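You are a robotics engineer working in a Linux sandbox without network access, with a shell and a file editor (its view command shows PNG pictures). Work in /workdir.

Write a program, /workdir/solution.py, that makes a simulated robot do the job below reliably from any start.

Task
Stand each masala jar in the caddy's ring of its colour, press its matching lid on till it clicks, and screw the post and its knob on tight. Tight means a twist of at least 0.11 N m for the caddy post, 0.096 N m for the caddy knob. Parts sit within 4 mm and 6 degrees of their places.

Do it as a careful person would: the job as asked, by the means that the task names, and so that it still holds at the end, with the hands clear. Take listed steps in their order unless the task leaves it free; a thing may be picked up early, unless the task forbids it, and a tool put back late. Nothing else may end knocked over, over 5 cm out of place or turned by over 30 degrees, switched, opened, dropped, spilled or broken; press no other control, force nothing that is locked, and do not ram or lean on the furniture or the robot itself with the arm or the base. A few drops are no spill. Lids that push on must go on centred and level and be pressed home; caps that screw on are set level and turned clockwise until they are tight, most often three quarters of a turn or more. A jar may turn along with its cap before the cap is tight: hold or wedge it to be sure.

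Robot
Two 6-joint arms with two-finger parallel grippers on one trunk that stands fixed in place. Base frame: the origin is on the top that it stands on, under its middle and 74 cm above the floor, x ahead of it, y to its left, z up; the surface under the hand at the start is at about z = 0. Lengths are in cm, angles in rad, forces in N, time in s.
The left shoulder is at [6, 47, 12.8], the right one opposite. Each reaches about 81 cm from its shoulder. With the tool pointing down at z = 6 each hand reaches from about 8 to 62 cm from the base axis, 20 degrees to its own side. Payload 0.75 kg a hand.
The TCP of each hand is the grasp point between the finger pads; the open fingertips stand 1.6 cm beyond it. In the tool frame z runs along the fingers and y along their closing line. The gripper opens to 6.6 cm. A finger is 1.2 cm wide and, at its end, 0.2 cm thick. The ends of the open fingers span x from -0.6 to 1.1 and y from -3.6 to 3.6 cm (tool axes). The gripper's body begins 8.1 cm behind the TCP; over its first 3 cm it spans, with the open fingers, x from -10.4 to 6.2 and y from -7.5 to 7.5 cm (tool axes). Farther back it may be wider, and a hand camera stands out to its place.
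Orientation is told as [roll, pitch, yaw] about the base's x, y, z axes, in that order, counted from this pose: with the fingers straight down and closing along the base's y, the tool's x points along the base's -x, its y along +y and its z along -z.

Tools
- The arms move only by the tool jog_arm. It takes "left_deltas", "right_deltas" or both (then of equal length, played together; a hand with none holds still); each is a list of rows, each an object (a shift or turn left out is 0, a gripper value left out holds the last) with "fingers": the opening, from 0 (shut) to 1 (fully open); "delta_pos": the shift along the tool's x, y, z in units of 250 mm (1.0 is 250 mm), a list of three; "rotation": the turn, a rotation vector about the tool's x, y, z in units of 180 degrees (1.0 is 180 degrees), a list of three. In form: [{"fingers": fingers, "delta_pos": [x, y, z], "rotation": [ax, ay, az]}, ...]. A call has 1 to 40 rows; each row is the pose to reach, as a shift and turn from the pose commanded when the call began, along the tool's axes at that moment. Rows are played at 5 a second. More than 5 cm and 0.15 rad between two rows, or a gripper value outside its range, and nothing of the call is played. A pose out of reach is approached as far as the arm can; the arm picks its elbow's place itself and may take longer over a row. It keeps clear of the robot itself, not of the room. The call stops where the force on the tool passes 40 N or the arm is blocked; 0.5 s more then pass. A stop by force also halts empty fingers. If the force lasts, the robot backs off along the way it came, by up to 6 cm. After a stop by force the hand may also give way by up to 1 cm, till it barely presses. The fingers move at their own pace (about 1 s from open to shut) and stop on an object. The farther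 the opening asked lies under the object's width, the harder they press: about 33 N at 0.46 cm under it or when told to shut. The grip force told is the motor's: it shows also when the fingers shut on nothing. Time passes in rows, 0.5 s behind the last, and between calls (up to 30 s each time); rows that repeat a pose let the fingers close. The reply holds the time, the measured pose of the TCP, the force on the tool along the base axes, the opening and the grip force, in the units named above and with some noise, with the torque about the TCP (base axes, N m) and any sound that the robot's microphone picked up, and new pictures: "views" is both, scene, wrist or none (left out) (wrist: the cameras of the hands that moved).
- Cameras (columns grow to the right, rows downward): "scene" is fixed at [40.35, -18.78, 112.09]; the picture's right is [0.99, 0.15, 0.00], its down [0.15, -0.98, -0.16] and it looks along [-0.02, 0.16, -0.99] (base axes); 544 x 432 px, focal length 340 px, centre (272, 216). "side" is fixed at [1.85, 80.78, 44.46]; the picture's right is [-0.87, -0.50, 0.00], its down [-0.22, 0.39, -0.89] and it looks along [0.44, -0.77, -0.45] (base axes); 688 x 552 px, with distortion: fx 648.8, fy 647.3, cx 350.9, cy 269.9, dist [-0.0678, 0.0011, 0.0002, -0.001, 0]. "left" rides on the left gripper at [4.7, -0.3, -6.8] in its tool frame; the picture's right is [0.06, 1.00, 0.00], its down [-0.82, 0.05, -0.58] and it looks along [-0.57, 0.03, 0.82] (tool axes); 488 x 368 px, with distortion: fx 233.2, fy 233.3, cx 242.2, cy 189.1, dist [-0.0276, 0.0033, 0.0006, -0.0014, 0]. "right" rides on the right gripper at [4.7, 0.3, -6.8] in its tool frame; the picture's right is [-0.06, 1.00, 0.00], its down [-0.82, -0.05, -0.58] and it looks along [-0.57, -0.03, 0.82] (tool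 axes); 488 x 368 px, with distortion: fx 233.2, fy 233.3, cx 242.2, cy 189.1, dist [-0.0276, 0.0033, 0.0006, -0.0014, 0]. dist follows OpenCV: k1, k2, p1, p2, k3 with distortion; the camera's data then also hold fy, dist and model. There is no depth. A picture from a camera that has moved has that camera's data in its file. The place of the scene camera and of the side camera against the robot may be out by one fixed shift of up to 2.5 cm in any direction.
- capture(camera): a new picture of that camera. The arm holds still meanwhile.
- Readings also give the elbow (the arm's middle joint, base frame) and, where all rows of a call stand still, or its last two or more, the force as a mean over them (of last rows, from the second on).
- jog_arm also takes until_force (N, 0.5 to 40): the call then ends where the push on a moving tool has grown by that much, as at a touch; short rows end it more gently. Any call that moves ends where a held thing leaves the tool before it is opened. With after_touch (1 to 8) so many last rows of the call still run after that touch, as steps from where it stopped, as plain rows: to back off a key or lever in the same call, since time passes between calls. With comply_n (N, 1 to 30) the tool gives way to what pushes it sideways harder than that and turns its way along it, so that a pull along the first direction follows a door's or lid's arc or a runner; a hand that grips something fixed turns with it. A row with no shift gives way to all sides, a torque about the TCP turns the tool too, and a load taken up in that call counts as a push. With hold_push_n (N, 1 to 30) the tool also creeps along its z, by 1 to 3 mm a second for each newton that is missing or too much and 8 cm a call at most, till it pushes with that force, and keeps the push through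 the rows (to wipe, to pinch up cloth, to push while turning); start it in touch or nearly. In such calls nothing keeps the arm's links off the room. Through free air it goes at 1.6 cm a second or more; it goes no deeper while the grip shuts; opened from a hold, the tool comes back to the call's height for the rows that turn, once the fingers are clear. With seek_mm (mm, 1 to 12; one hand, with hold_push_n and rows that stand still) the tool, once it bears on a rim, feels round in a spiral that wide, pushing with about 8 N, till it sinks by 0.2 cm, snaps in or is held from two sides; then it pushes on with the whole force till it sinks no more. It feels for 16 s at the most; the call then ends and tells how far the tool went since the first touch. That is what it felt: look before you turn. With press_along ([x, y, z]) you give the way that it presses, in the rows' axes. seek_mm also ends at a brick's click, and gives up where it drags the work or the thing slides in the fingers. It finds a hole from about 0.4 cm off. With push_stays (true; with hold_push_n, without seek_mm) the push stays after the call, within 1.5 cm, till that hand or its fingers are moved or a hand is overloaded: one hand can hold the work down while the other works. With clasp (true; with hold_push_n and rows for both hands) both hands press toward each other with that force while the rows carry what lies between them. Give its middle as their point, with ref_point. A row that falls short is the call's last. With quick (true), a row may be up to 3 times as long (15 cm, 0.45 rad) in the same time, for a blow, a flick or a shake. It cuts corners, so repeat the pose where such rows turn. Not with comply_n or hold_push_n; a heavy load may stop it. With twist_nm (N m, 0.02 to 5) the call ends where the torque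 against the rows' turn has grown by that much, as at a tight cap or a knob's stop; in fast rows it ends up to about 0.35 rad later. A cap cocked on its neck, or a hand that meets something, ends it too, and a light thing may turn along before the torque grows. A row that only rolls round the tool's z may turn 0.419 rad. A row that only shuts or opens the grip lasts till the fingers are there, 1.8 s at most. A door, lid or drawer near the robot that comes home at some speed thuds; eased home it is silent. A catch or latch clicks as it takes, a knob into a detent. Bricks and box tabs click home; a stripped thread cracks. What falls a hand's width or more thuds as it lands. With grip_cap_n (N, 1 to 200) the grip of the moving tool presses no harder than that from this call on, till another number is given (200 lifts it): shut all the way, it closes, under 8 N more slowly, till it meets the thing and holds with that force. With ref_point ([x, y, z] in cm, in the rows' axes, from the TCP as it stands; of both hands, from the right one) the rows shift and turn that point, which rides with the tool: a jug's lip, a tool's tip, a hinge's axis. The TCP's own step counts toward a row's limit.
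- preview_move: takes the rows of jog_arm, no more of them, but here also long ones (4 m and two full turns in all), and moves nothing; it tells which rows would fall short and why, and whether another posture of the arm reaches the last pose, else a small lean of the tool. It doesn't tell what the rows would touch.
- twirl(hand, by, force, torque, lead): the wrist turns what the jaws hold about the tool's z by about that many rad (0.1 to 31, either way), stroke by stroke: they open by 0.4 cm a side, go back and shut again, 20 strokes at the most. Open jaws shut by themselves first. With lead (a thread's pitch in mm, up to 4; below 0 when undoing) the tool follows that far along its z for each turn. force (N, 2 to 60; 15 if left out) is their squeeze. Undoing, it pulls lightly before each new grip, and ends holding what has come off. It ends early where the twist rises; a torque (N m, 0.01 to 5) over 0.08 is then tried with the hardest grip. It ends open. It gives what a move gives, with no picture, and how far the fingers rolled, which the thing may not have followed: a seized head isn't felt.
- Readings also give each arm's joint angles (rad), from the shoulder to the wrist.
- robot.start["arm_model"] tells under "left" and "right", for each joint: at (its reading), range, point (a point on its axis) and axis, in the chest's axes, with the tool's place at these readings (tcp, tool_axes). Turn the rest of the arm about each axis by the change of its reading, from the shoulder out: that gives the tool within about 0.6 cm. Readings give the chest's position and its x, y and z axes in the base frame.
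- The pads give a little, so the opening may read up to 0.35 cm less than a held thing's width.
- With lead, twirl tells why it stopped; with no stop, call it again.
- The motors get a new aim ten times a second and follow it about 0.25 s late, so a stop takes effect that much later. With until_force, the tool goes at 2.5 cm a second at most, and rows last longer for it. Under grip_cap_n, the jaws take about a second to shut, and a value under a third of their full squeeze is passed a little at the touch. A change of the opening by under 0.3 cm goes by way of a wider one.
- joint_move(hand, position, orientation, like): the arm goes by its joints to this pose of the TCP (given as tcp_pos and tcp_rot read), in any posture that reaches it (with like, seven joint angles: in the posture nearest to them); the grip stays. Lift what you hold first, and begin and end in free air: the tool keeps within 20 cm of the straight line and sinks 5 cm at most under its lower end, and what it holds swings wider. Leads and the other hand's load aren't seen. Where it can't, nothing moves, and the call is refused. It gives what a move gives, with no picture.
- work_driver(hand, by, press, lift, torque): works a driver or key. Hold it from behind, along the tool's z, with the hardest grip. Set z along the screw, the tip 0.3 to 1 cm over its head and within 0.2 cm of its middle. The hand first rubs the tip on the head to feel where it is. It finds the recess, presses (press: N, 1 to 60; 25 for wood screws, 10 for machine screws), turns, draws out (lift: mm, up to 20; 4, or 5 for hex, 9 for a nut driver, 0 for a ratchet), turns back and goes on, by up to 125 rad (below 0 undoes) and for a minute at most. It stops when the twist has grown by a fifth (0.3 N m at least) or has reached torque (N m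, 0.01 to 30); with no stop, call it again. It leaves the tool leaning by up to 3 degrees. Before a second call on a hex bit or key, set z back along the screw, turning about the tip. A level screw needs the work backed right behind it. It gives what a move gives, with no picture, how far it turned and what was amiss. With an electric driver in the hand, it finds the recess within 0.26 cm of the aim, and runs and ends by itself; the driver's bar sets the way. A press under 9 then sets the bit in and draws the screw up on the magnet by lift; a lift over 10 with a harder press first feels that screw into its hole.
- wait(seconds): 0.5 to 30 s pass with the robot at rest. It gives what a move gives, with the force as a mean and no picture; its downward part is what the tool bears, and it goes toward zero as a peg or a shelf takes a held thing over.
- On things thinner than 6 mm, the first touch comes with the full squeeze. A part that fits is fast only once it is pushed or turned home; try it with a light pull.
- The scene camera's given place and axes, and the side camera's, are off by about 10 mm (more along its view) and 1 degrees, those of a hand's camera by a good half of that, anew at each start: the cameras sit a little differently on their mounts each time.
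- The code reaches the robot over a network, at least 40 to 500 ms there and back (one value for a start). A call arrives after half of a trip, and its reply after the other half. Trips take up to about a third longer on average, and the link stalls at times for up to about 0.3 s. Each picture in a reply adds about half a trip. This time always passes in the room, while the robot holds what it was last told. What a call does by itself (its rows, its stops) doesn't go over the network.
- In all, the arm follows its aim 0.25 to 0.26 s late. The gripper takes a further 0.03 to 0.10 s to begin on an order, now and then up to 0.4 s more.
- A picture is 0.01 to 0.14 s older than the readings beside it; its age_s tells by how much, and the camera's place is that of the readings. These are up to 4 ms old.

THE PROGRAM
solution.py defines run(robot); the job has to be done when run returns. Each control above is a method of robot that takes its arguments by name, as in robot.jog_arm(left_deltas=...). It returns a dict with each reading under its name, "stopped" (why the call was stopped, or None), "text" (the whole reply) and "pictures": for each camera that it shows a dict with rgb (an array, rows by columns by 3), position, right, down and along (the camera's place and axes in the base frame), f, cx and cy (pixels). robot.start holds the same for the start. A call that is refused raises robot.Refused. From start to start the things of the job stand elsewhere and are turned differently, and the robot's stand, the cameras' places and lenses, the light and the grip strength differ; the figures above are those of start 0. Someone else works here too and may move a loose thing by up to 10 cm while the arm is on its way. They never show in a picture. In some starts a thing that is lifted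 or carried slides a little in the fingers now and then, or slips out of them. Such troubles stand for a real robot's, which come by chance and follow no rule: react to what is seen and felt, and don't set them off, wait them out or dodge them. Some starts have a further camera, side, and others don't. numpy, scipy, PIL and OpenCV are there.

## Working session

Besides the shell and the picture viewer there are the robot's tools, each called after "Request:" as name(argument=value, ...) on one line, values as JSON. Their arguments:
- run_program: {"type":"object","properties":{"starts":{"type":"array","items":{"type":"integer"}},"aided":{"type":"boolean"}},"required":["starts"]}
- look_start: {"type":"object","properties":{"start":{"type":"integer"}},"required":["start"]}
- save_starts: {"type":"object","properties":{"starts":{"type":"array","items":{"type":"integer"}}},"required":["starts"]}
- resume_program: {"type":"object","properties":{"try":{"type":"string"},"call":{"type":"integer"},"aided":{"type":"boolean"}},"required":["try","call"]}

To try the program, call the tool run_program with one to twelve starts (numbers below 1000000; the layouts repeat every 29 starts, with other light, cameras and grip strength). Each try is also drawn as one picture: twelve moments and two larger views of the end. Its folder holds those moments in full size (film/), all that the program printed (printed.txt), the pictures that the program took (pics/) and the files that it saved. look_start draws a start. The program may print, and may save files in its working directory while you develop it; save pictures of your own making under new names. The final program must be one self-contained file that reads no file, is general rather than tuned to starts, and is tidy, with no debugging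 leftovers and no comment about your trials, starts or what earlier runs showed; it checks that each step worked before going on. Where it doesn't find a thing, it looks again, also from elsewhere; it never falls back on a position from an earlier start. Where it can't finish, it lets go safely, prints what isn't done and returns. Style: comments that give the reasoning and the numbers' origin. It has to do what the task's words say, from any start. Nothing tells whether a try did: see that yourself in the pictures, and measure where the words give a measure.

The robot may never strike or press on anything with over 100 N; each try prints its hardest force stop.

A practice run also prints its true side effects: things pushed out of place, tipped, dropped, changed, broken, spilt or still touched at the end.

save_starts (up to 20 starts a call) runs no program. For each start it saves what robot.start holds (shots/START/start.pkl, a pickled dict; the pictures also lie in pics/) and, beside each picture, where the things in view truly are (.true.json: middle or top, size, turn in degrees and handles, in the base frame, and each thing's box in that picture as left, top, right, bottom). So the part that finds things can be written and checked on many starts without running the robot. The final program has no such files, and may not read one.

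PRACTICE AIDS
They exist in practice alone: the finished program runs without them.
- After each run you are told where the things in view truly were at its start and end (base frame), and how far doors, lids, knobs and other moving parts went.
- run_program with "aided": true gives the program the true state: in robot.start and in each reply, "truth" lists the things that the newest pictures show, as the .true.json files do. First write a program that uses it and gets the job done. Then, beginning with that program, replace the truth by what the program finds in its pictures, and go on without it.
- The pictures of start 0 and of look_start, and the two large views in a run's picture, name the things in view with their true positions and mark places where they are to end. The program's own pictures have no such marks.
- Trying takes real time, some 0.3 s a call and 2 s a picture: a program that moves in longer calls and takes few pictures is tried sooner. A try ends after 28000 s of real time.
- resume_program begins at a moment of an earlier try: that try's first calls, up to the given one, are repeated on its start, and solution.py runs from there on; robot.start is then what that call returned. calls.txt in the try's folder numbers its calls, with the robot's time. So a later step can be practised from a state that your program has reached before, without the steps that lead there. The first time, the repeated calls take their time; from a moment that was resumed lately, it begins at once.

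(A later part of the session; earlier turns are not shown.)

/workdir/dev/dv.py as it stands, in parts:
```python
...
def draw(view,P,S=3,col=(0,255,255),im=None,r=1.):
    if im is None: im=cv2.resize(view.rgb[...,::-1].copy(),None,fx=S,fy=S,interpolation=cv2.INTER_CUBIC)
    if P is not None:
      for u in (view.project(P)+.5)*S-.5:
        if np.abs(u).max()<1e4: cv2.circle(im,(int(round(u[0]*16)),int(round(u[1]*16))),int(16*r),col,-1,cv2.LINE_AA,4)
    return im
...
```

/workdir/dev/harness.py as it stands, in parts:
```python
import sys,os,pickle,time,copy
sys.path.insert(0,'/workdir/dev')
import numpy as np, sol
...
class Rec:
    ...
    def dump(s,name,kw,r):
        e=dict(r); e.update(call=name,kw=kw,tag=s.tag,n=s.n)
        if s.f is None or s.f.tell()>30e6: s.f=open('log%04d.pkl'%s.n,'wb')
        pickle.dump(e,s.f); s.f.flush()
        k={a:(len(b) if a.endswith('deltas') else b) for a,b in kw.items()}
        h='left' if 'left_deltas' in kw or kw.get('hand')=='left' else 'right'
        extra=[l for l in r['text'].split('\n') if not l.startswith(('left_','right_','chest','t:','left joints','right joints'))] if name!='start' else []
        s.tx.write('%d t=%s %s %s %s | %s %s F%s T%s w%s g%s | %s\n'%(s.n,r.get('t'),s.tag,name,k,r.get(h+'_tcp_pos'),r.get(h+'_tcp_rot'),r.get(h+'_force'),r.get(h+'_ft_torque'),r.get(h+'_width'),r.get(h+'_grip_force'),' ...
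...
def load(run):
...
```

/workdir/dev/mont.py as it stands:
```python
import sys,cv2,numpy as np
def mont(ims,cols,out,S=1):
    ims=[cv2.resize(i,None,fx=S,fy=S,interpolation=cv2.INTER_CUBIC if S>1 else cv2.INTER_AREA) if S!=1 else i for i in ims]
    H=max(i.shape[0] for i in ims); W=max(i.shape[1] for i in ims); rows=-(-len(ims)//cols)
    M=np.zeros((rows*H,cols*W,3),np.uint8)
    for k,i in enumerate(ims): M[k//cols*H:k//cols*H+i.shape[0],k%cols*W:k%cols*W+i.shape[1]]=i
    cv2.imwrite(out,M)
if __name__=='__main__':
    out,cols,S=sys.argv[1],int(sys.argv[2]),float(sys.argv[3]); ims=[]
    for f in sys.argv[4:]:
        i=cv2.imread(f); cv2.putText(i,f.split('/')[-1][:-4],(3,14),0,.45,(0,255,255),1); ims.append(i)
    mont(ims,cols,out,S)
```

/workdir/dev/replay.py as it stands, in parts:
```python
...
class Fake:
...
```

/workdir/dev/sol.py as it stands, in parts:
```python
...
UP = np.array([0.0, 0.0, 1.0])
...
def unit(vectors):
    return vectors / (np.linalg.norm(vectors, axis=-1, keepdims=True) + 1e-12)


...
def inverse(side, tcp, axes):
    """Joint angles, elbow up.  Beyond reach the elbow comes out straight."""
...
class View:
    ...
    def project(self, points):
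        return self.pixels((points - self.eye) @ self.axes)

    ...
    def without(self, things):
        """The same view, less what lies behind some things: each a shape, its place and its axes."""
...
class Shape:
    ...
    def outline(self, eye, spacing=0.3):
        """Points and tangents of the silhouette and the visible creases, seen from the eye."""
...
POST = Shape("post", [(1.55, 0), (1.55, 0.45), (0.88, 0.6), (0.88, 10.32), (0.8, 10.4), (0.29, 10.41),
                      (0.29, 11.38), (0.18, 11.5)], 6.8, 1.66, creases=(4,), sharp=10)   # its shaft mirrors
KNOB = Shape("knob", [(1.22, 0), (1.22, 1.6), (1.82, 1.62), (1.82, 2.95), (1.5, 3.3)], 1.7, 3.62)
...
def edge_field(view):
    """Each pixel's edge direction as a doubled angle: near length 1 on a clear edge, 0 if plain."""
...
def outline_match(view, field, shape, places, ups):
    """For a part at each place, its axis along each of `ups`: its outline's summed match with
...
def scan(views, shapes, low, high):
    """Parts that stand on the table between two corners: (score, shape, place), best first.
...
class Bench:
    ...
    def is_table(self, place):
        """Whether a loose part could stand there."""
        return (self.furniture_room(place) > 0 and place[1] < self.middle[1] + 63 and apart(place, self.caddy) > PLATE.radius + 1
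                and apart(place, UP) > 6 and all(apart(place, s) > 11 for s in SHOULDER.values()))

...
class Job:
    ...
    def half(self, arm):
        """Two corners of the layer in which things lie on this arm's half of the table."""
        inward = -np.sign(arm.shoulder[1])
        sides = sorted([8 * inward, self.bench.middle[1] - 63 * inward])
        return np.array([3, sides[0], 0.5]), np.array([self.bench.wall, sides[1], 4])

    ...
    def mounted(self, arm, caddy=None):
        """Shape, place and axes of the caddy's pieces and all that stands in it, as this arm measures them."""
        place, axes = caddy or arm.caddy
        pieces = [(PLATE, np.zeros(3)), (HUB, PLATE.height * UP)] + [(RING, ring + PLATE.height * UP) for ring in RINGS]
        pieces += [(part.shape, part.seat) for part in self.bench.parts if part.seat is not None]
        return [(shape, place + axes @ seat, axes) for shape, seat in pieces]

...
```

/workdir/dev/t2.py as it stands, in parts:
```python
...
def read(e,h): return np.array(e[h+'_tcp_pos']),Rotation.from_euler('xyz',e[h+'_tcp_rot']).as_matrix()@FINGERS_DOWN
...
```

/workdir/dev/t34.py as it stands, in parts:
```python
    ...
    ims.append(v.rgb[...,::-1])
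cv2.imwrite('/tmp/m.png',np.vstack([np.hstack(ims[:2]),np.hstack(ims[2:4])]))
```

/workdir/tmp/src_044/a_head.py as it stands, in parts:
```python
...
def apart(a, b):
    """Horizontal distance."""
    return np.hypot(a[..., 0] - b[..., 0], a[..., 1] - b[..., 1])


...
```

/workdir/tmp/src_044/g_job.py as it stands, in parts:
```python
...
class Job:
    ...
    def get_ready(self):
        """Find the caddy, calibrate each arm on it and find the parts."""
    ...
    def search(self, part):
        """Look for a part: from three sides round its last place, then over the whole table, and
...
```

```bash
cd /workdir; cat > /tmp/b.py <<'EOF'
import re,glob,numpy as np
rows=[]
for f in sorted(glob.glob('runs/0[2-4]*/detail.txt')):
    t=open(f).read(); s=int(re.search(r'start(\d+)',f).group(1))
    seen=set()
    for m in re.finditer(r'\] plan ([a-z ]+)\n  plan (\w+) lean (\S+) yaws (\S+) (\S+) from \[\s*(\S+)\s+(\S+)',t):
        if m.group(1) in seen: continue
        seen.add(m.group(1)); x,y=float(m.group(6)),float(m.group(7))
        d=np.hypot(x-6,abs(y)-47)
        rows.append((d,s%29,f.split('/')[1],m.group(1),m.group(2),m.group(3),m.group(4),x,y))
rows.sort()
seen=set()
for r in rows:
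    if (r[1],r[3]) in seen or r[0]>19: continue
    seen.add((r[1],r[3])); print('%.1f'%r[0],*r[1:])
EOF
python3 /tmp/b.py; grep -l "robot's body" runs/0[2-4]*/replies.txt; ls runs/044_start128/pics | grep -E "^3[4-9]" | grep png | head -30
```

```text
12.2 12 044_start128 post left 0.55 -3.50 12.022 36.36
13.0 11 044_start127 purple lid right -0.45 1.17 11.102 -35.018
14.3 24 038_start111 red jar right -0.30 1.44 16.501 -37.337
14.3 25 038_start112 purple lid right -0.45 1.50 6.999 -32.744
14.3 10 044_start126 red lid left -0.30 -1.24 10.634 33.44
14.7 1 039_start117 purple lid right -0.30 1.37 8.865 -32.625
15.5 17 031_start104 green jar left 0.18 -0.18 21.283 44.238
15.6 17 031_start104 blue lid left 0.00 -1.45 7.851 31.551
16.0 18 031_start105 white lid right 0.25 -0.69 18.151 -36.638
16.1 12 044_start128 yellow lid right -0.15 0.28 21.422 -42.528
16.1 1 039_start117 blue lid left -0.30 -1.10 13.35 32.634
16.4 3 041_start148 orange lid left -0.15 -0.97 15.275 33.517
16.6 1 039_start117 pink lid left 0.00 -0.47 22.55 47.967
16.9 4 041_start120 purple lid right -0.30 1.13 13.288 -31.72
17.0 26 038_start113 post left 0.00 -1.27 18.459 35.431
17.4 22 036_start109 orange jar right 0.00 1.05 14.692 -31.942
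17.5 8 020_start8 yellow lid right -0.30 1.46 7.994 -29.637
17.6 4 041_start120 blue lid left 0.25 -2.57 21.634 38.942
17.7 7 044_start123 pink jar right 0.00 -0.47 21.782 -55.005
17.7 6 041_start122 green jar left 0.00 0.30 22.953 52.23
17.8 4 041_start120 pink lid left 0.00 0.01 23.784 47.184
17.8 16 031_start103 yellow lid right -0.30 1.44 8.371 -29.342
17.9 0 039_start116 purple jar left -0.30 -0.94 16.528 32.585
18.0 14 030_start101 purple jar left 0.00 -1.39 9.153 29.28
18.1 25 038_start112 blue lid left 0.25 -1.60 23.121 52.723
18.2 12 044_start128 red jar right 0.00 1.45 8.158 -28.896
18.4 3 041_start148 post left 0.00 -0.31 23.578 41.46
18.6 21 036_start108 green lid right -0.15 1.20 12.72 -29.709
18.6 28 039_start115 purple jar left -0.30 -1.34 10.316 28.948
18.7 26 038_start113 pink jar right 0.06 0.06 24.647 -45.9
18.8 9 044_start125 pink jar right 0.35 2.58 18.666 -33.104
18.9 27 039_start114 purple lid right -0.30 1.15 13.731 -29.755
runs/031_start105/replies.txt
runs/040_start118/replies.txt
runs/044_start128/replies.txt
340_right.png
342_right.png
347_right.png
349_right.png
354_right.png
356_left.png
358_left.png
363_left.png
368_left.png
370_right.png
372_right.png
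377_right.png
380_right.png
385_right.png
387_left.png
389_left.png
397_left.png
```

```bash
cd /workdir; grep -n "TROUBLE\|  plan \|search\|locate\|middle" runs/044_start126/detail.txt | tail -50 | cut -c1-220; grep -n "TROUBLE" runs/044_start123/detail.txt
```

```text
540:     middle [34.616 -7.159  6.506] tilt 32 
542:  plan right lean 0.00 yaws 0.74 1.36 from [27.843 -5.557  0.2  ] wait [16.    0.05  0.  ]
550:[371 t=697.9] search post
551:  [374] locate post False 6.8s 0.38/87 0.33/78 0.30/98 0.49/166 0.41/95 0.27/101 0.41/97 0.29/119 0.18/34 0.34/90 0.29/123 0.37/101 0.40/109
552:     middle [34.691 -7.405  6.774] tilt 36 
554:  plan right lean 0.00 yaws 0.57 1.36 from [27.671 -5.122  0.2  ] wait [16.    0.05  0.  ]
561:[384 t=745.3] search post
562:  [387] locate post False 6.2s 0.25/49 0.50/140 0.51/140 0.34/75 0.38/134 0.45/97 0.45/147 0.39/104 0.41/145 0.21/94 0.25/98 0.35/81 0.38/98
563:     middle [27.8    0.633  6.441] tilt 29 
565:  TROUBLE in plan no hand can get at the post and its seat
566:  TROUBLE in trip no hand can get at the post and its seat
569:[395 t=781.5] search post
570:  [398] locate post False 5.9s 0.29/129 0.41/156 0.36/129 0.29/129 0.33/96 0.36/119 0.31/136 0.20/85 0.29/91 0.16/69 0.28/123 0.23/72 0.00/0
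571:     middle [  7.174 -57.952   1.237] tilt 112 
573:  plan right lean 0.00 yaws 0.74 1.36 from [27.894 -5.501  0.2  ] wait [16.    0.05  0.  ]
581:[408 t=846.2] search post
582:  [411] locate post False 5.9s 0.41/81 0.53/175 0.35/69 0.33/108 0.38/157 0.33/38 0.40/96 0.28/119 0.40/140 0.44/148 0.33/79 0.29/112 0.43/129
583:     middle [34.737 -7.368  6.669] tilt 35 
585:  plan left lean 0.00 yaws 0.57 -0.93 from [27.398 -4.98   0.2  ] wait None
592:[422 t=900.4] search post
593:  [426] locate post False 6.6s 0.26/55 0.33/125 0.34/107 0.35/71 0.40/138 0.36/86 0.24/76 0.34/79 0.44/134 0.41/128 0.18/77 0.23/103 0.41/107
594:     middle [34.194 -7.284  7.325] tilt 34 
595:  [434] locate post False 23.6s 0.30/182 0.23/149 0.24/164 0.32/181 0.25/162 0.28/164 0.29/195 0.52/142 0.32/177 0.28/165 0.32/240 0.19/133 0.60/51
596:     middle [37.831  4.081  7.452] tilt 3 
598:  plan right lean -0.45 yaws 2.88 2.23 from [48.429 -4.703  0.2  ] wait [16.    0.05  0.  ]
604:[446 t=1004.0] search post
605:  [449] locate post False 6.0s 0.38/86 0.43/134 0.37/78 0.33/79 0.44/135 0.39/135 0.39/94 0.45/127 0.28/107 0.27/90 0.31/119 0.28/108 0.38/128
606:     middle [45.967 -0.783 11.617] tilt 34 
608:  TROUBLE in plan no hand can get at the post and its seat
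609:  TROUBLE in trip no hand can get at the post and its seat
612:[457 t=1043.4] search post
613:  [460] locate post False 5.8s 0.39/136 0.30/116 0.24/103 0.19/69 0.32/97 0.18/70 0.36/95 0.30/133 0.28/118 0.23/86 0.36/119 0.32/105 0.00/0
614:     middle [  8.529 -58.016   1.031] tilt 119 
616:  TROUBLE in plan no hand can get at the post and its seat
617:  TROUBLE in trip no hand can get at the post and its seat
620:[468 t=1097.5] search post
621:  [471] locate post False 5.1s 0.42/144 0.40/115 0.26/113 0.31/140 0.25/111 0.37/122 0.41/136 0.23/101 0.33/144 0.37/126 0.21/91 0.35/153 0.00/0
622:     middle [  7.124 -57.788   1.62 ] tilt 114 
623:  [479] locate post False 13.3s 0.35/216 0.24/173 0.25/165 0.29/184 0.33/159 0.23/131 0.36/86 0.23/151 0.30/175 0.28/154 0.26/187 0.26/150 0.58/43
624:     middle [37.843  4.194  7.406] tilt 4 
626:  plan left lean 0.55 yaws -0.72 -1.36 from [48.203 -5.084  0.2  ] wait [16.    0.05  0.  ]
632:[490 t=1204.9] search post
633:  [494] locate post False 5.5s 0.35/80 0.44/136 0.26/74 0.36/99 0.29/65 0.31/90 0.38/143 0.76/71 0.43/108 0.47/120 0.34/112 0.29/95 0.35/111
634:     middle [48.432  6.439  5.13 ] tilt 40 
635:  [502] locate post False 12.8s 0.31/191 0.27/181 0.31/172 0.24/159 0.29/161 0.34/200 0.30/172 0.29/159 0.24/163 0.24/166 0.26/190 0.27/172 0.58/39
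636:     middle [37.916  4.208  7.341] tilt 4 
638:  plan left lean 0.45 yaws -0.57 -1.36 from [66.555 33.652  0.2  ] wait [16.    0.05  0.  ]
657:  plan left lean 0.00 yaws -1.36 -0.93 from [16.346 -0.287 -0.02 ] wait None
740:  plan right lean 0.00 yaws 1.09 1.36 from [ 18.219 -23.315   0.2  ] wait [16.    0.05  0.  ]
757:  plan left lean 0.00 yaws -1.36 -0.93 from [16.136  0.149 -0.1  ] wait None
309:  TROUBLE in bring_over the caddy did not show where it was
310:  TROUBLE in trip the caddy did not show where it was
```

View /workdir/runs/044_start126/film.png

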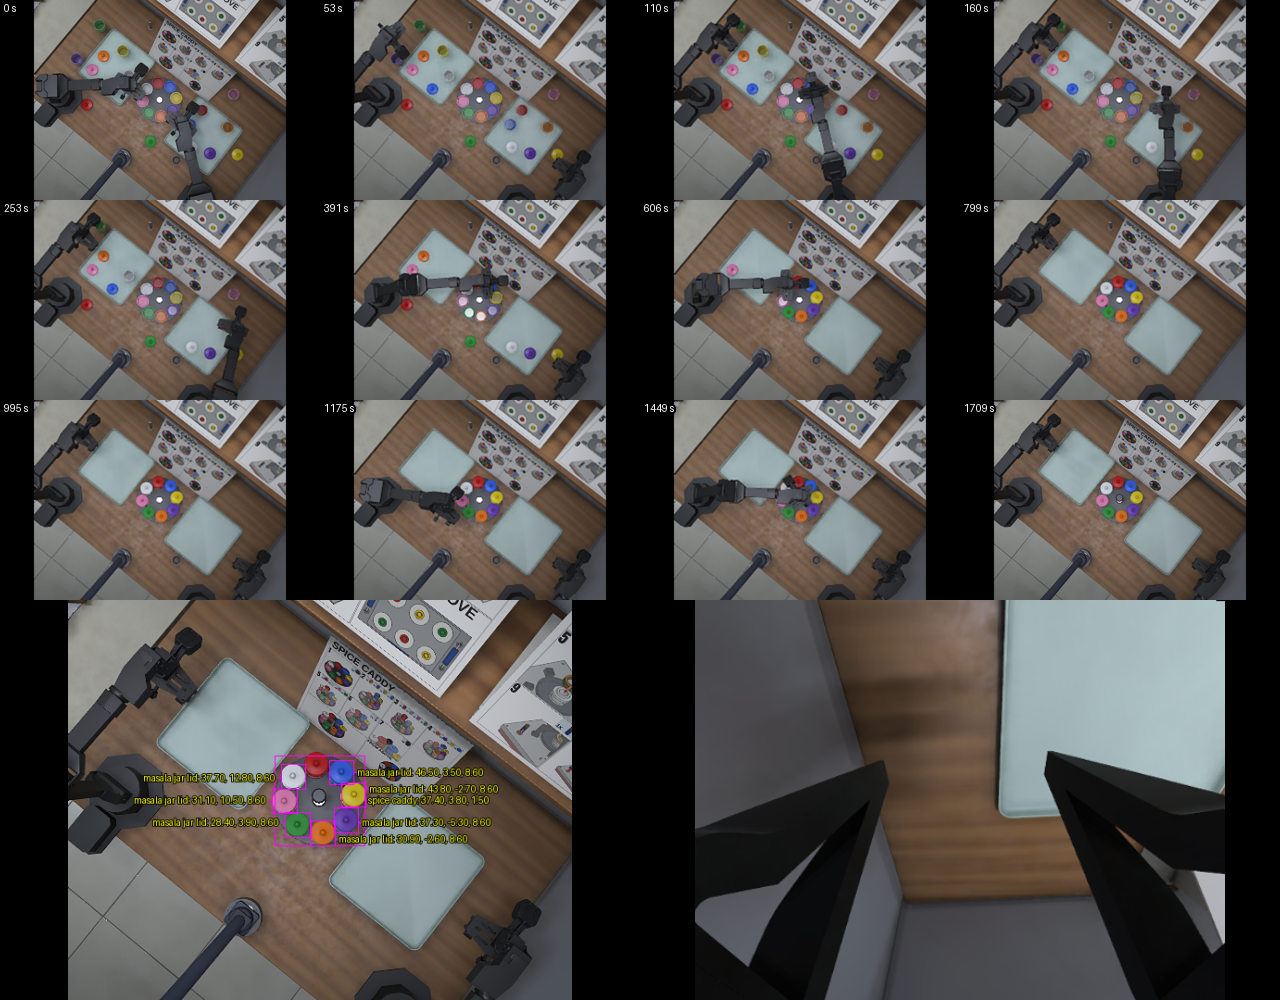

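```bash
cd /workdir; sed -n 525,542p runs/044_start126/detail.txt | cut -c1-200;  sed -n 636,660p runs/044_start126/detail.txt | cut -c1-200; cat dev/replay.py; ls dev
```

```text
  [355] fit check_seat: d [0.046 0.014 0.048] turn [ 0.918 -0.024 -0.   ] sup 0.81 n 82 sd [0.072 0.075 0.22 ]
  seat off [ 0.113 -0.032  0.   ] tilt 0.0 
[355 t=637.0] recover
[355 t=637.0] trip post
[355 t=637.0] plan post
  plan right lean 0.00 yaws 0.57 1.36 from [27.684 -5.161  0.2  ] wait [16.    0.05  0.  ]
[356 t=642.8] pick right post 
  [357] fit refit: d [-0.079  0.01   0.057] turn [-0. -0. -0.] sup 0.19 n 29 sd [0.38  0.247 1.452]
  [357] fit refit: d [-0.222 -0.329  0.263] turn [-0. -0. -0.] sup 0.32 n 25 sd [1.002 0.241 1.889]
  [358] fit refit: d [0.116 0.194 0.071] turn [-0. -0. -0.] sup 0.28 n 42 sd [0.422 0.39  2.14 ]
  [358] fit refit: d [-1.397  0.123 -0.003] turn [-0.  0. -0.] sup 0.20 n 30 sd [0.997 0.162 2.318]
[358 t=649.9] recover
[358 t=649.9] trip post
[358 t=649.9] search post
  [361] locate post False 5.5s 0.39/92 0.45/94 0.50/142 0.39/86 0.29/96 0.45/138 0.30/65 0.41/143 0.25/104 0.45/96 0.33/106 0.30/112 0.46/141
     middle [34.616 -7.159  6.506] tilt 32 
[369 t=686.5] plan post
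  plan right lean 0.00 yaws 0.74 1.36 from [27.843 -5.557  0.2  ] wait [16.    0.05  0.  ]
     middle [37.916  4.208  7.341] tilt 4 
[511 t=1288.0] plan post
  plan left lean 0.45 yaws -0.57 -1.36 from [66.555 33.652  0.2  ] wait [16.    0.05  0.  ]
[511 t=1288.0] pick left post 
  [512] fit refit: d [ 0.153 -0.164 -0.138] turn [ 0. -0. -0.] sup 0.77 n 113 sd [0.205 0.127 0.329]
  [514] steer r 0.31 t 0.00 z 0.57 ang 0.008 F [1.2, 1.1, 2.4]
  [514] fit refit: d [-0.111  0.082  0.165] turn [ 0. -0. -0.] sup 0.67 n 85 sd [0.248 0.14  0.284]
  [515] steer r 0.17 t -0.04 z -1.22 ang 0.009 F [7.2, -0.9, 1.7]
  [516] steer r -0.01 t 0.03 z 0.67 ang 0.003 F [4.3, -0.5, 1.1]
  [517] steer r 0.07 t 0.04 z 0.58 ang 0.013 F [1.4, 1.6, 1.9]
  [518] steer r 0.03 t 0.06 z 0.05 ang 0.014 F [0.8, -0.5, 1.7]
  width 1.65 grip 31.7
[519 t=1303.0] put_down left  
  [520] load: d [ 0.087 -0.032 -0.026] turn [-0.019  0.366 -0.001] foot [ 3.038 -0.032  7.183] at [16.163 -0.039  3.502]
  [521] steer r 0.07 t 0.18 z -0.01 ang 0.015 F [-0.2, -1.0, 0.7]
  [522] steer r -0.03 t -0.01 z -0.03 ang 0.015 F [-0.6, -1.0, 1.9]
  [523] steer r 0.37 t -0.08 z 0.17 ang 0.008 F [0.1, -0.3, 9.2]
  [525] fit refit: d [-0.004 -0.009 -0.22 ] turn [ 0. -0. -0.] sup 0.56 n 78 sd [0.05  0.13  0.041]
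[525 t=1316.6] recover
[525 t=1316.6] trip post
[525 t=1316.6] plan post
  plan left lean 0.00 yaws -1.36 -0.93 from [16.346 -0.287 -0.02 ] wait None
[525 t=1316.6] pick left post 
  [526] fit refit: d [-0.056  0.009 -0.117] turn [ 0. -0. -0.] sup 0.75 n 111 sd [0.078 0.186 0.687]
  [528] steer r 0.18 t 0.11 z 0.02 ang 0.010 F [1.0, -3.2, 1.5]
"""Replay logged replies through the current code, trip by trip."""
from harness import *
import glob,re,sol
from sol import *
import watch
class Stop(Exception): pass
class Fake:
    class Refused(Exception): pass
    def __init__(s,L,n): s.L={e['n']:e for e in L}; s.n=n; s.start=s.L[n]; s.truth=None
    def jog_arm(s,**kw):
        s.n+=1; e=s.L[s.n]
        if ('views' in kw)!=('views' in e['kw']): raise Stop('diverged')
        s.truth=e.get('truth') or s.truth; return e
def trips(run,pat):
    L=load(run)
    for l in open('/workdir/runs/%s/detail.txt'%run):
        m=re.match(r'\[(\d+) t=.*\] trip (.*)',l)
        if m and re.search(pat,m[2]):
            n=int(m[1]); job=pickle.load(open('/workdir/runs/%s/state_%d.pkl'%(run,n),'rb')); f=Fake(L,n); job.robot=f
            for a in job.arms: a.robot=f; a.adrift=False
            yield n,job,f,next(p for p in job.bench.parts if p.name==m[2].strip())
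__pycache__
build.sh
cal1.py
cal2.py
cal3.py
cal4.py
cover.py
cover2.py
cover3.py
driver.py
dropper.py
dry.py
dv.py
e.sh
ed.py
exp.py
fing.py
fing2.py
harness.py
hist.py
lag.py
lag2.py
lay.py
lib0.py
mont.py
prev_exp.py
rect.py
replay.py
scr.py
show.sh
sol.py
t1.py
t10.py
t11.py
t12.py
t13.py
t14.py
t15.py
t16.py
t17.py
t18.py
t19.py
t2.py
t20.py
t21.py
t22.py
t23.py
t24.py
t25.py
t26.py
t3.py
t30.py
t31.py
t32.py
t33.py
t34.py
t35.py
t36.py
t37.py
t38.py
t39.py
t4.py
t40.py
t41.py
t42.py
t43.py
t44.py
t45.py
t46.py
t5.py
t6.py
t7.py
t8.py
t9.py
up.py
vis0.py
watch.py
x_twist.py
```

```bash
cd /workdir; cat > dev/t50.py <<'EOF'
"""Replay get_ready of a run; print the post and knob finds."""
from replay import *
import cv2
def ready(run):
    L=load(run); f=Fake(L,0); job=Job(f); allf=[]; V=[]
    of=Job.finds
    def finds(self,arm,views):
        r=of(self,arm,views); allf.extend(r); V.append((arm,views)); return r
    Job.finds=finds
    try: job.get_ready()
    finally: Job.finds=of
    return job,allf,V,L
if __name__=='__main__':
    for run in sys.argv[1:]:
        job,allf,V,L=ready(run)
        print(run,'wall',job.bench.wall,'caddy',job.bench.caddy)
        for s,sh,p,m in allf:
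            if sh in (POST,KNOB): print('  ',sh.name,'%.2f'%s,p)
        pickle.dump([(a.side,v) for a,v in V],open('/tmp/views_%s.pkl'%run,'wb'))
EOF
cd dev; time python3 t50.py 044_start126
```

```text
044_start126 wall 74.34021626514166 caddy [37.84   4.05  -0.034]
   knob 0.45 [65.887 33.803  0.2  ]
   knob 0.79 [ 18.474 -23.582   0.2  ]
   post 0.47 [27.684 -5.161  0.2  ]
real	0m7.747s
user	0m7.673s
sys	0m0.413s
```

```bash
cd /workdir/dev; cat > /tmp/c.py <<'EOF'
import sys; sys.path.insert(0,'/workdir/dev')
from harness import *
from sol import *
from dv import draw
V=pickle.load(open('/tmp/views_044_start126.pkl','rb'))
p=np.array([66.6,33.6,0.1])
ims=[]
for v in V[0][1]:
    at=v.project(p+5*UP); m,s=outline_match(v,edge_field(v),POST,p[None],UP[None]); mk,sk=outline_match(v,edge_field(v),KNOB,p[None],UP[None])
    print(v.eye,at,np.linalg.norm(v.eye-p),m,s,mk,sk)
    if s[0]>0 or (0<at[0]<488 and 0<at[1]<368): ims.append(draw(v,p+POST.outline(v.eye-p,1.5)[0],2,(0,255,255)))
cv2.imwrite('/tmp/m.png',np.hstack(ims[:3]))
for sc,sh,pl in scan(V[0][1],[POST],p-5,p+5): print(sc,pl)
EOF
rm -f /tmp/m.png; python3 /tmp/c.py
```

```text
[17.904 11.158 38.424] [340.822 403.343] 65.90652088262348 [0.] [0.] [0.] [0.]
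[48.476 36.366 37.891] [ 99.955 138.31 ] 42.00348433178337 [0.6] [1.] [0.465] [1.]
[34.904 36.669 37.988] [-1.921 76.823] 49.492910144070365 [0.] [0.] [0.361] [0.818]
[29.709 41.795 37.361] [225.691 302.051] 53.07109803674138 [0.439] [1.] [0.227] [1.]
[47.048 38.238 32.716] [231.964 193.837] 38.309134329493254 [0.462] [1.] [0.364] [1.]
[43.229 48.644 37.484] [334.574 287.868] 46.58419616337072 [0.455] [1.] [0.252] [1.]
[33.556 54.691 37.787] [465.436 234.044] 54.378837040337984 [0.] [0.] [0.] [0.]
[30.135 25.447 38.128] [ 400.868 -128.624] 53.31346109532326 [0.] [0.] [0.] [0.]
0.4302455 [66.689 33.689  0.2  ]
```

View /tmp/m.png

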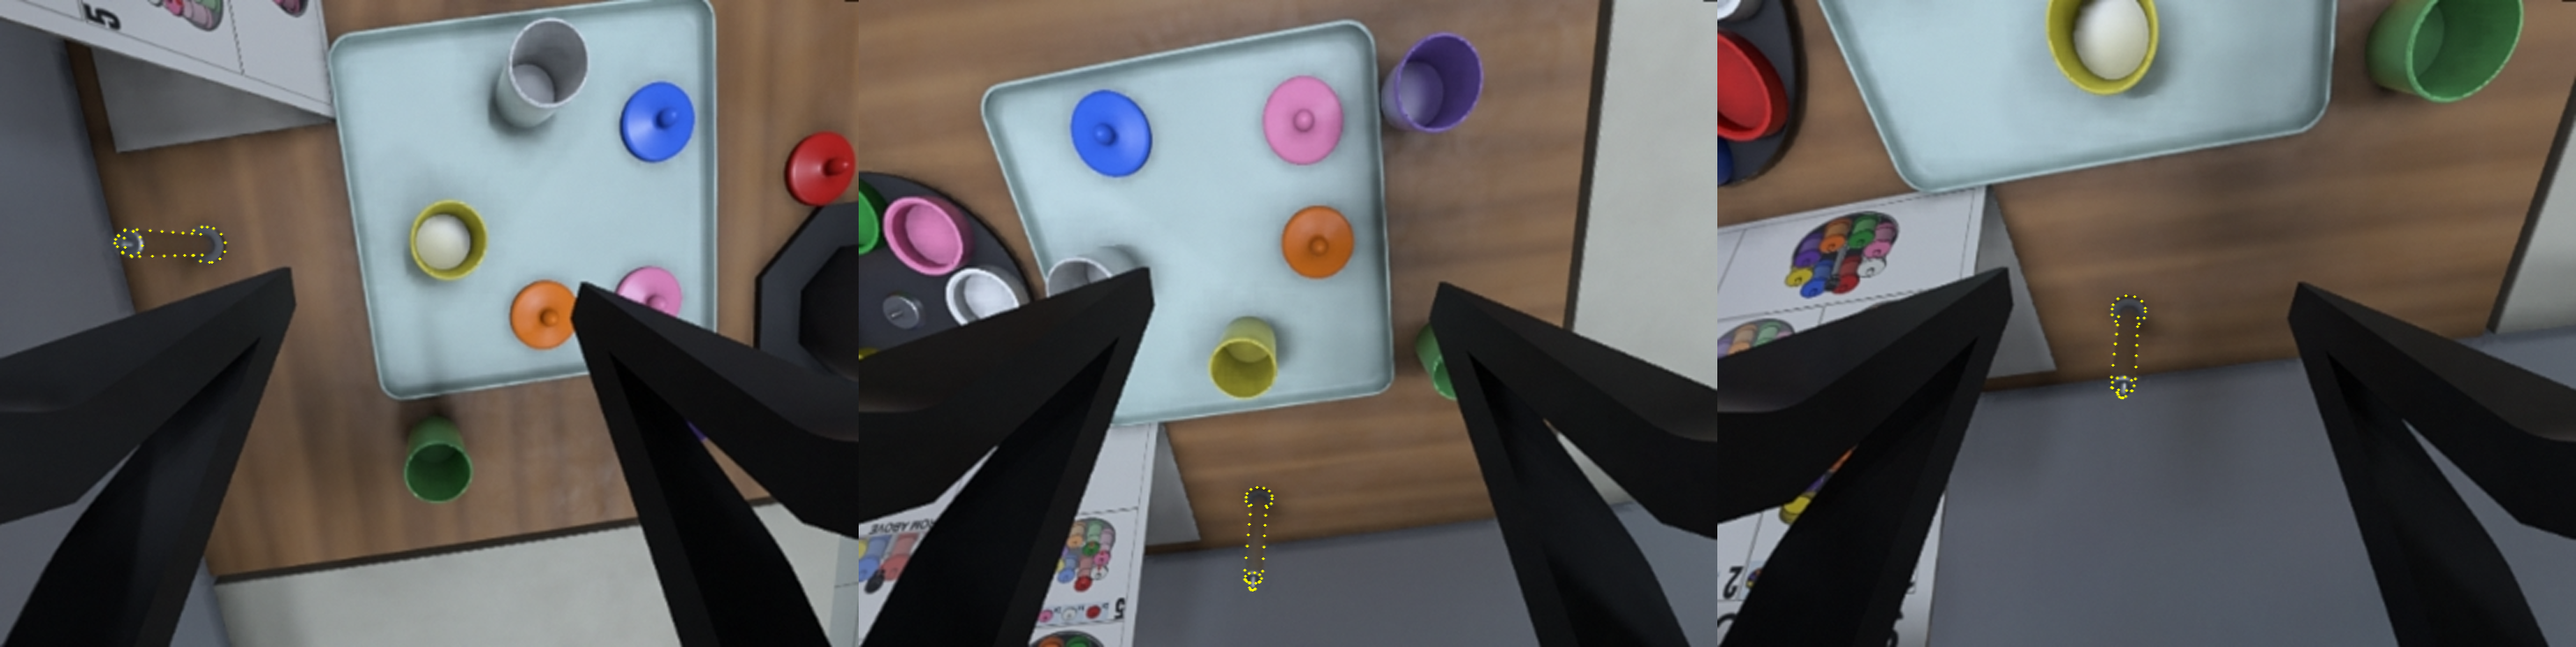

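```bash
cd /workdir; mkdir -p tmp/views; cat > dev/t51.py <<'EOF'
"""Cache the overview pictures of runs, with the true places (from the first successful pick)."""
from t50 import *
import re,glob
for d in sorted(glob.glob('/workdir/runs/0[3-4]*_start*')):
    run=os.path.basename(d); out='/workdir/tmp/views/%s.pkl'%run
    if os.path.exists(out) or not os.path.exists(d+'/log0000.pkl'): continue
    t=open(d+'/detail.txt').read()
    if not re.search(r'\] trip',t): continue
    try: job,allf,V,L=ready(run)
    except Exception as e: print(run,'failed',repr(e)); continue
    true={}
    for m in re.finditer(r'\] plan ([a-z ]+)\n  plan .* from \[\s*(\S+)\s+(\S+).*\n((?:(?!.*\] trip).*\n)*)',t):
        if '  width' in m[4] and m[1] not in true: true[m[1]]=np.array([float(m[2]),float(m[3]),0.1])
    for a,vs in V:
        for v in vs: v.lab=None
    job.robot=None
    for a in job.arms: a.robot=None; a.reply=None; a.picture=None
    pickle.dump((job,V,true),open(out,'wb'))
    print(run,len(V),len(true),[(sh.name,'%.2f'%s,'T' if sh.name in true and apart(p,true[sh.name])<2 else 'f') for s,sh,p,m in allf if sh in (POST,KNOB)],flush=True)
EOF
cd dev; time python3 t51.py
```

```text
036_start103 2 18 [('post', '0.45', 'T'), ('knob', '0.77', 'T')]
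036_start108 2 18 [('post', '0.67', 'T'), ('knob', '0.81', 'T')]
036_start109 2 18 [('post', '0.66', 'T'), ('knob', '0.70', 'T')]
036_start110 2 18 [('post', '0.59', 'T'), ('knob', '0.83', 'T')]
038_start111 4 18 [('post', '0.53', 'T'), ('post', '0.52', 'f'), ('knob', '0.82', 'T'), ('post', '0.63', 'T'), ('knob', '0.61', 'f'), ('post', '0.52', 'f'), ('knob', '0.73', 'T'), ('post', '0.65', 'T')]
038_start112 2 18 [('post', '0.59', 'T'), ('post', '0.46', 'f'), ('knob', '0.76', 'T')]
038_start113 2 18 [('post', '0.66', 'T'), ('knob', '0.80', 'T')]
038_start121 2 18 [('post', '0.65', 'T'), ('knob', '0.80', 'T')]
039_start114 2 18 [('post', '0.61', 'T'), ('post', '0.52', 'f'), ('knob', '0.79', 'T')]
039_start115 2 18 [('post', '0.66', 'T'), ('knob', '0.83', 'T'), ('post', '0.51', 'f')]
039_start116 2 16 [('post', '0.65', 'T'), ('knob', '0.87', 'T')]
039_start117 2 18 [('post', '0.63', 'T'), ('knob', '0.86', 'T')]
040_start118 2 15 [('post', '0.64', 'T'), ('knob', '0.46', 'f'), ('knob', '0.75', 'T')]
040_start119 2 15 [('post', '0.61', 'T'), ('knob', '0.72', 'f')]
041_start120 2 18 [('post', '0.63', 'T'), ('knob', '0.75', 'T')]
041_start122 2 18 [('post', '0.64', 'T'), ('knob', '0.80', 'T')]
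041_start147 2 17 [('post', '0.64', 'T'), ('post', '0.50', 'f'), ('post', '0.48', 'f'), ('knob', '0.71', 'f')]
041_start148 2 18 [('post', '0.63', 'T'), ('post', '0.53', 'f'), ('knob', '0.74', 'T'), ('post', '0.45', 'f')]
044_start123 2 18 [('post', '0.62', 'T'), ('post', '0.58', 'f'), ('knob', '0.84', 'T')]
044_start124 2 16 [('post', '0.65', 'f'), ('knob', '0.80', 'f'), ('post', '0.57', 'f')]
044_start125 2 18 [('post', '0.65', 'T'), ('knob', '0.70', 'T'), ('post', '0.51', 'f'), ('post', '0.46', 'f')]
044_start126 2 18 [('knob', '0.45', 'f'), ('knob', '0.79', 'T'), ('post', '0.47', 'f')]
044_start127 2 18 [('post', '0.69', 'T'), ('knob', '0.80', 'T')]
044_start128 2 17 [('post', '0.64', 'T'), ('post', '0.48', 'f'), ('knob', '0.80', 'f')]
real	2m33.782s
user	2m37.472s
sys	0m2.786s
```

```bash
cd /workdir; cat > dev/t52.py <<'EOF'
from harness import *
import watch,glob,sol
from sol import *
def relab(v):
    v.lab=cv2.cvtColor(v.rgb.astype(np.float32)/255,cv2.COLOR_RGB2Lab)*np.float32([1,1.5,1.5])
def variant(keep,spacing):
    @functools.lru_cache(None)
    def co(shape,d,h):
        p,t=shape.outline(np.array([d+0.1,0,h]),spacing)
        shaft=(p[:,2]>0.7)&(p[:,2]<10.2); idx=np.cumsum(shaft)
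        k=~shaft|((idx%keep==0) if keep else False)
        return np.float32(p[k]),np.float32(unit(t[k]))
    return co
VAR={'all':variant(1,.55),'third':variant(3,.55),'ends':variant(0,.55),'ends.4':variant(0,.4),'q.4':variant(5,.4)}
print(' '*16,*['%-12s'%k for k in VAR])
for f in sorted(glob.glob('/workdir/tmp/views/*.pkl')):
    job,V,true=pickle.load(open(f,'rb'))
    if 'post' not in true: continue
    out=[]
    for a,vs in V[:2]:
        for v in vs: relab(v)
    others=[p for n,p in true.items() if n!='post']+[p.place for p in job.bench.parts if p.shape is not POST and p.place is not None]
    for name,co in VAR.items():
        sol.coarse_outline=co; F=[]
        for a,vs in V[:2]:
            vs=[v.without(job.mounted(a)) for v in vs]
            F+=[(s,p) for s,_,p in scan(vs,[POST],*job.half(a)) if job.bench.is_table(p) and all(apart(p,o)>3.5 for o in others)]
        T=max([s for s,p in F if apart(p,true['post'])<2]+[0]); Fa=max([s for s,p in F if apart(p,true['post'])>=2]+[0])
        out.append('%.2f/%.2f%s'%(T,Fa,'!' if T<Fa+0.05 else ' '))
    print(os.path.basename(f)[:-4].ljust(16),*['%-12s'%o for o in out],flush=True)
EOF
cd dev; time python3 t52.py
```

```text
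                 all          third        ends         ends.4       q.4         
036_start103     0.45/0.38    0.48/0.28    0.51/0.32    0.52/0.32    0.51/0.29   
036_start108     0.67/0.39    0.63/0.32    0.61/0.41    0.61/0.40    0.63/0.34   
036_start109     0.66/0.41    0.66/0.32    0.68/0.32    0.68/0.33    0.67/0.33   
036_start110     0.59/0.34    0.56/0.39    0.54/0.33    0.53/0.33    0.55/0.37   
038_start111     0.63/0.52    0.60/0.42    0.59/0.38    0.58/0.40    0.60/0.40   
038_start112     0.59/0.46    0.63/0.37    0.67/0.44    0.67/0.43    0.65/0.37   
038_start113     0.66/0.45    0.61/0.44    0.56/0.45    0.54/0.48    0.58/0.46   
038_start121     0.65/0.39    0.66/0.34    0.67/0.38    0.65/0.37    0.64/0.33   
039_start114     0.61/0.52    0.61/0.38    0.61/0.40    0.60/0.36    0.61/0.36   
039_start115     0.66/0.51    0.66/0.43    0.66/0.36    0.65/0.35    0.65/0.40   
039_start116     0.65/0.44    0.61/0.34    0.58/0.38    0.59/0.37    0.61/0.33   
039_start117     0.63/0.39    0.67/0.32    0.69/0.33    0.70/0.33    0.68/0.32   
040_start118     0.64/0.51    0.60/0.53    0.57/0.55!   0.57/0.56!   0.59/0.54   
040_start119     0.61/0.40    0.63/0.31    0.64/0.36    0.63/0.35    0.62/0.30   
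041_start120     0.63/0.44    0.63/0.34    0.63/0.31    0.63/0.29    0.64/0.31   
041_start122     0.64/0.44    0.64/0.36    0.63/0.40    0.61/0.38    0.62/0.32   
041_start147     0.64/0.50    0.61/0.39    0.59/0.42    0.59/0.48    0.61/0.44   
041_start148     0.63/0.53    0.64/0.36    0.65/0.39    0.64/0.39    0.64/0.34   
044_start123     0.62/0.58!   0.62/0.34    0.61/0.37    0.61/0.36    0.62/0.29   
044_start125     0.65/0.51    0.63/0.45    0.62/0.43    0.61/0.42    0.62/0.43   
044_start126     0.38/0.47!   0.42/0.38!   0.47/0.32    0.47/0.31    0.44/0.36   
044_start127     0.69/0.46    0.66/0.41    0.64/0.37    0.63/0.36    0.65/0.39   
044_start128     0.64/0.48    0.60/0.41    0.57/0.36    0.55/0.35    0.58/0.39   
real	1m53.141s
user	1m48.023s
sys	0m2.652s
```

```bash
cd /workdir; rm -f /tmp/m.png; python3 dev/mont.py /tmp/m.png 3 0.6 runs/044_start128/ov/342.jpg runs/044_start128/ov/344.jpg runs/044_start128/ov/363.jpg runs/044_start128/ov/365.jpg start0/pics/000_side.png; cat dev/prev_exp.py; grep "robot's body" runs/031_start105/replies.txt runs/040_start118/replies.txt | cut -c1-330 | head
```

```text
import sys; sys.path.insert(0,'/workdir/dev')
from watch import *
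def run(robot):
    job=Job(robot); arm=job.arms[1]; arm.swing(*job.parking(arm)); g=np.random.default_rng(0); out=[]
    while len(out)<330:
        b=g.uniform(-.5,1.9); r=g.uniform(12,21); z=g.uniform(2.4,12); yaw=b+g.uniform(-2.5,2.5); lean=g.uniform(-.45,.55); w=g.choice([3.2,6.6])
        p=arm.shoulder*[1,1,0]+r*heading(b)+z*UP; ax=tool_axes(yaw,lean); q=inverse('right',p,ax)
        if not((q>JOINT_LOW+.1)&(q<JOINT_HIGH-.1)).all(): continue
        s,sa=arm.aim; way=[(arm.shoulder*[1,1,0]+30*heading(b)+20*UP,tool_axes(b)),(p+10*heading(b)+6*UP,ax),(p,ax)]
        rows=[{"delta_pos":(sa.T@(t-s)/25).tolist(),"rotation":(turn_vector(sa.T@a)/np.pi).tolist(),"fingers":w/6.6} for t,a in way]
        try: t=robot.preview_move(right_deltas=rows)['text']
        except robot.Refused as e: t='REFUSED '+str(e)
        out.append((p,ax,w,(b,r,z,yaw,lean),t))
    pickle.dump(out,open('prev.pkl','wb'))
    for o in out[:4]: print(o[3],o[4][:400])
runs/031_start105/replies.txt:230 t=449.5 pick jog_arm {'right_deltas': 1} | [17.95, -36.16, 8.4] [0.038, -0.274, -0.704] F[0.4, -0.3, 1.9] T[-0.1, 0.04, -0.04] w3.19 g0.0 | right hand out of reach, approached as far as the arm can: row 1 (row 1: the arm would meet the robot's body; short by 0.9 cm and 0.0 rad)
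runs/031_start105/replies.txt:235 t=457.4 pick jog_arm {'right_deltas': 1} | [18.6, -36.6, 7.41] [0.031, -0.279, -0.875] F[-0.6, 1.2, 2.0] T[-0.1, 0.07, -0.05] w3.19 g0.0 | right hand out of reach, approached as far as the arm can: row 1 (row 1: the arm would meet the robot's body; short by 0.4 cm and 0.0 rad)
runs/040_start118/replies.txt:222 t=536.5 pick jog_arm {'left_deltas': 2} | [18.57, 66.1, 5.01] [0.105, 0.578, -2.663] F[-0.4, 0.1, 2.4] T[-0.1, 0.03, -0.12] w6.59 g0.1 | left hand out of reach, approached as far as the arm can: row 2 (row 2: the arm would meet the robot's body; short by 0.7 cm and 0.0 rad)
runs/040_start118/replies.txt:229 t=547.8 pick jog_arm {'left_deltas': 2} | [18.51, 66.16, 4.93] [0.092, 0.567, -2.67] F[0.3, 0.3, 1.1] T[-0.07, 0.0, -0.1] w6.59 g0.0 | left hand out of reach, approached as far as the arm can: row 2 (row 2: the arm would meet the robot's body; short by 0.6 cm and 0.0 rad)
runs/040_start118/replies.txt:304 t=703.7 pick jog_arm {'left_deltas': 2} | [18.43, 66.14, 4.76] [0.098, 0.564, -2.667] F[-0.6, -0.1, 1.1] T[-0.07, -0.03, -0.09] w6.59 g0.1 | left hand out of reach, approached as far as the arm can: row 2 (row 2: the arm would meet the robot's body; short by 0.5 cm and 0.0 rad)
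runs/040_start118/replies.txt:311 t=714.8 pick jog_arm {'left_deltas': 2} | [18.49, 66.27, 4.66] [0.093, 0.557, -2.665] F[-0.2, 0.4, 2.3] T[-0.07, -0.01, -0.09] w6.59 g0.2 | left hand out of reach, approached as far as the arm can: row 2 (row 2: the arm would meet the robot's body; short by 0.4 cm and 0.0 rad)
runs/040_start118/replies.txt:318 t=726.1 pick jog_arm {'left_deltas': 2} | [18.56, 66.2, 4.78] [0.098, 0.566, -2.669] F[0.2, 0.7, 2.6] T[-0.07, -0.03, -0.1] w6.59 g0.1 | left hand out of reach, approached as far as the arm can: row 2 (row 2: the arm would meet the robot's body; short by 0.4 cm and 0.0 rad)
runs/040_start118/replies.txt:325 t=743.9 pick jog_arm {'left_deltas': 2} | [19.13, 64.8, 6.38] [0.082, 0.571, -2.656] F[-1.3, 1.3, 1.6] T[-0.1, -0.09, -0.1] w6.59 g0.0 | left hand out of reach, approached as far as the arm can: row 2 (row 2: the arm would meet the robot's body; short by 2.3 cm and 0.0 rad)
runs/040_start118/replies.txt:332 t=755.6 pick jog_arm {'left_deltas': 2} | [19.11, 65.13, 4.95] [0.419, 0.534, -2.477] F[-0.7, 0.5, 2.7] T[-0.13, -0.06, -0.13] w6.59 g0.0 | left hand out of reach, approached as far as the arm can: row 2 (row 2: the arm would meet the robot's body; short by 0.7 cm and 0.0 rad)
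```

View /tmp/m.png

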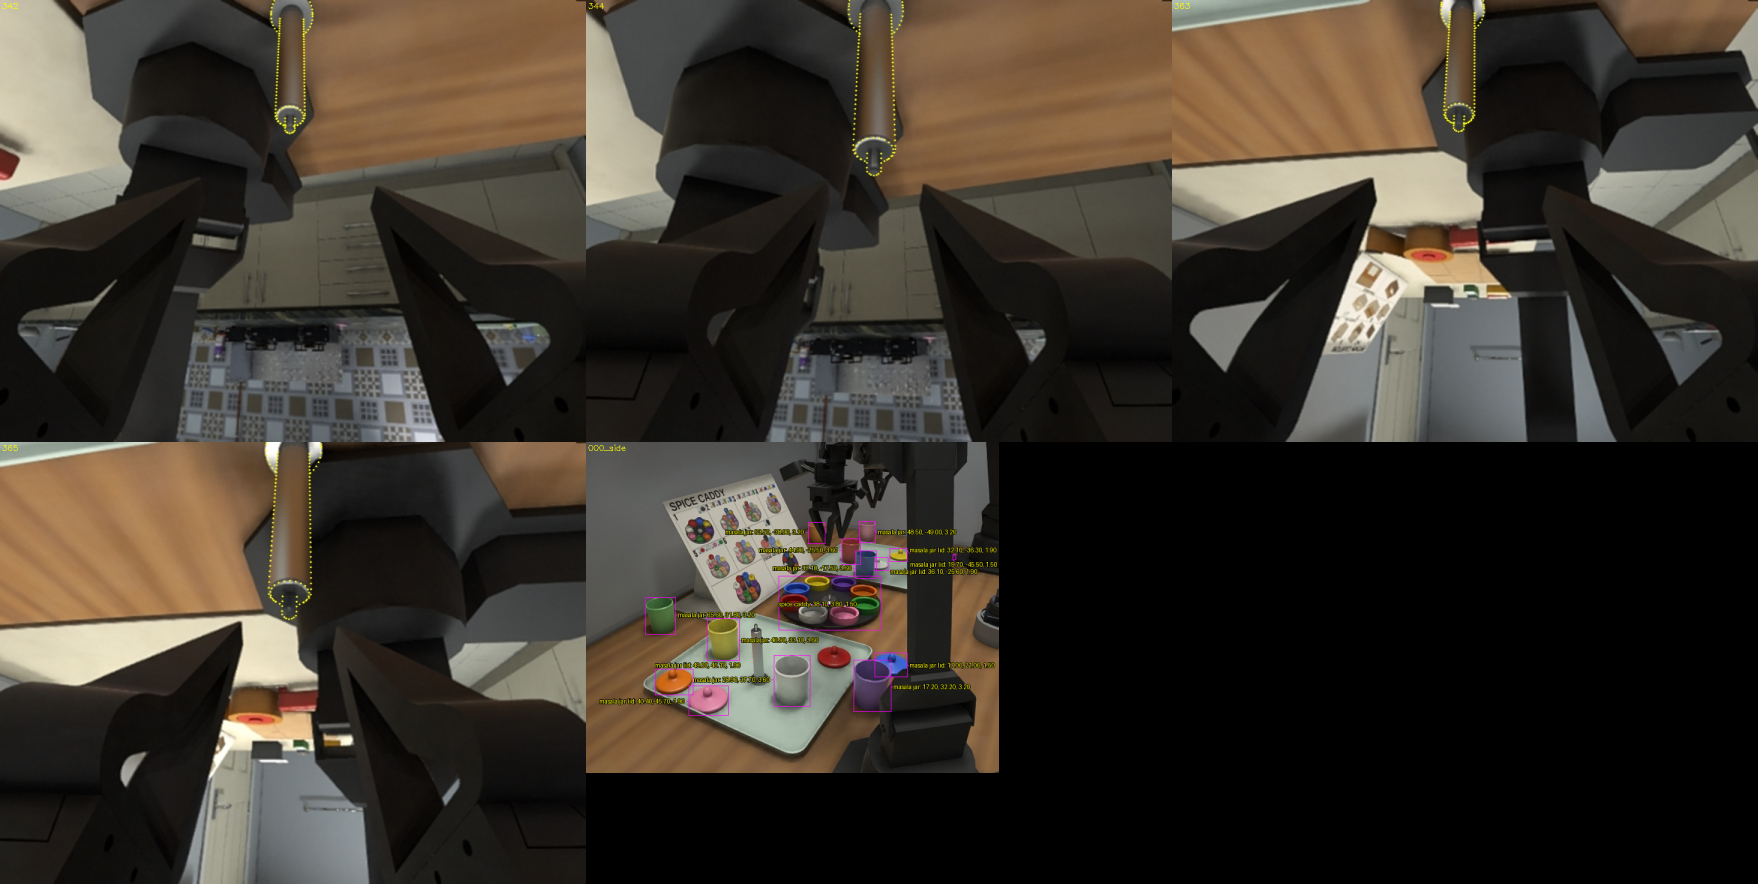

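```bash
cd /workdir; ls runs/*/prev.pkl; cat > /tmp/a.py <<'EOF'
import sys; sys.path.insert(0,'/workdir/dev')
from harness import *
from sol import *
import glob,re
for run,ns in (('031_start105',(230,235)),('040_start118',(222,325,332))):
    for e in load(run):
        if e['n'] in ns:
            s='left' if 'left_deltas' in e['kw'] else 'right'; print(run,e['n'],np.array(e[s+'_joint angles']),e[s+'_tcp_pos'],e[s+'_width'])
P=pickle.load(open(glob.glob('/workdir/runs/*/prev.pkl')[0],'rb'))
R=[]
for p,ax,w,par,t in P:
    q=inverse('right',p,ax); R.append((q[2],'body' in t,q[1],q[4],par,t))
R.sort(key=lambda r:r[0])
for lo in np.arange(2.0,3.1,0.1):
    k=[r[1] for r in R if lo<=r[0]<lo+.1]; print('%.1f'%lo,len(k),sum(k))
print([r[5] for r in R if r[1]][:3]); print([r[5] for r in R if not r[1]][:2])
EOF
python3 /tmp/a.py
```

```text
runs/032_start0/prev.pkl
040_start118 222 [-1.45 -0.36  0.    2.72  0.87  0.72  1.49] [18.57, 66.1, 5.01] 6.59
040_start118 325 [-1.37 -0.48  0.    2.74  0.78  0.73  1.67] [19.13, 64.8, 6.38] 6.59
040_start118 332 [-1.53 -0.22  0.    2.65  0.87  0.94  1.54] [19.11, 65.13, 4.95] 6.59
2.0 0 0
2.1 0 0
2.2 6 0
2.3 22 0
2.4 61 0
2.5 82 7
2.6 89 31
2.7 47 27
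2.8 19 13
2.9 4 4
3.0 0 0
["right hand would fall short: row 3 (row 3: the arm would meet the robot's body; short by 0.9 cm and 0.0 rad; no clear posture reaches the last pose from here)", "right hand would fall short: row 3 (row 3: the arm would meet the robot's body; short by 0.7 cm and 0.0 rad; no clear posture reaches the last pose from here; it does with the tool turned by [-0.175, 0.471, -0.14] rad about the base axes)", "right hand would fall short: row 3 (row 3: the arm would meet the robot's body; short by 0.8 cm and 0.0 rad; no clear posture reaches the last pose from here; it does with the tool turned by [-0.035, 0.244, -0.07] rad about the base axes)"]
['every row is in reach', 'every row is in reach']
```

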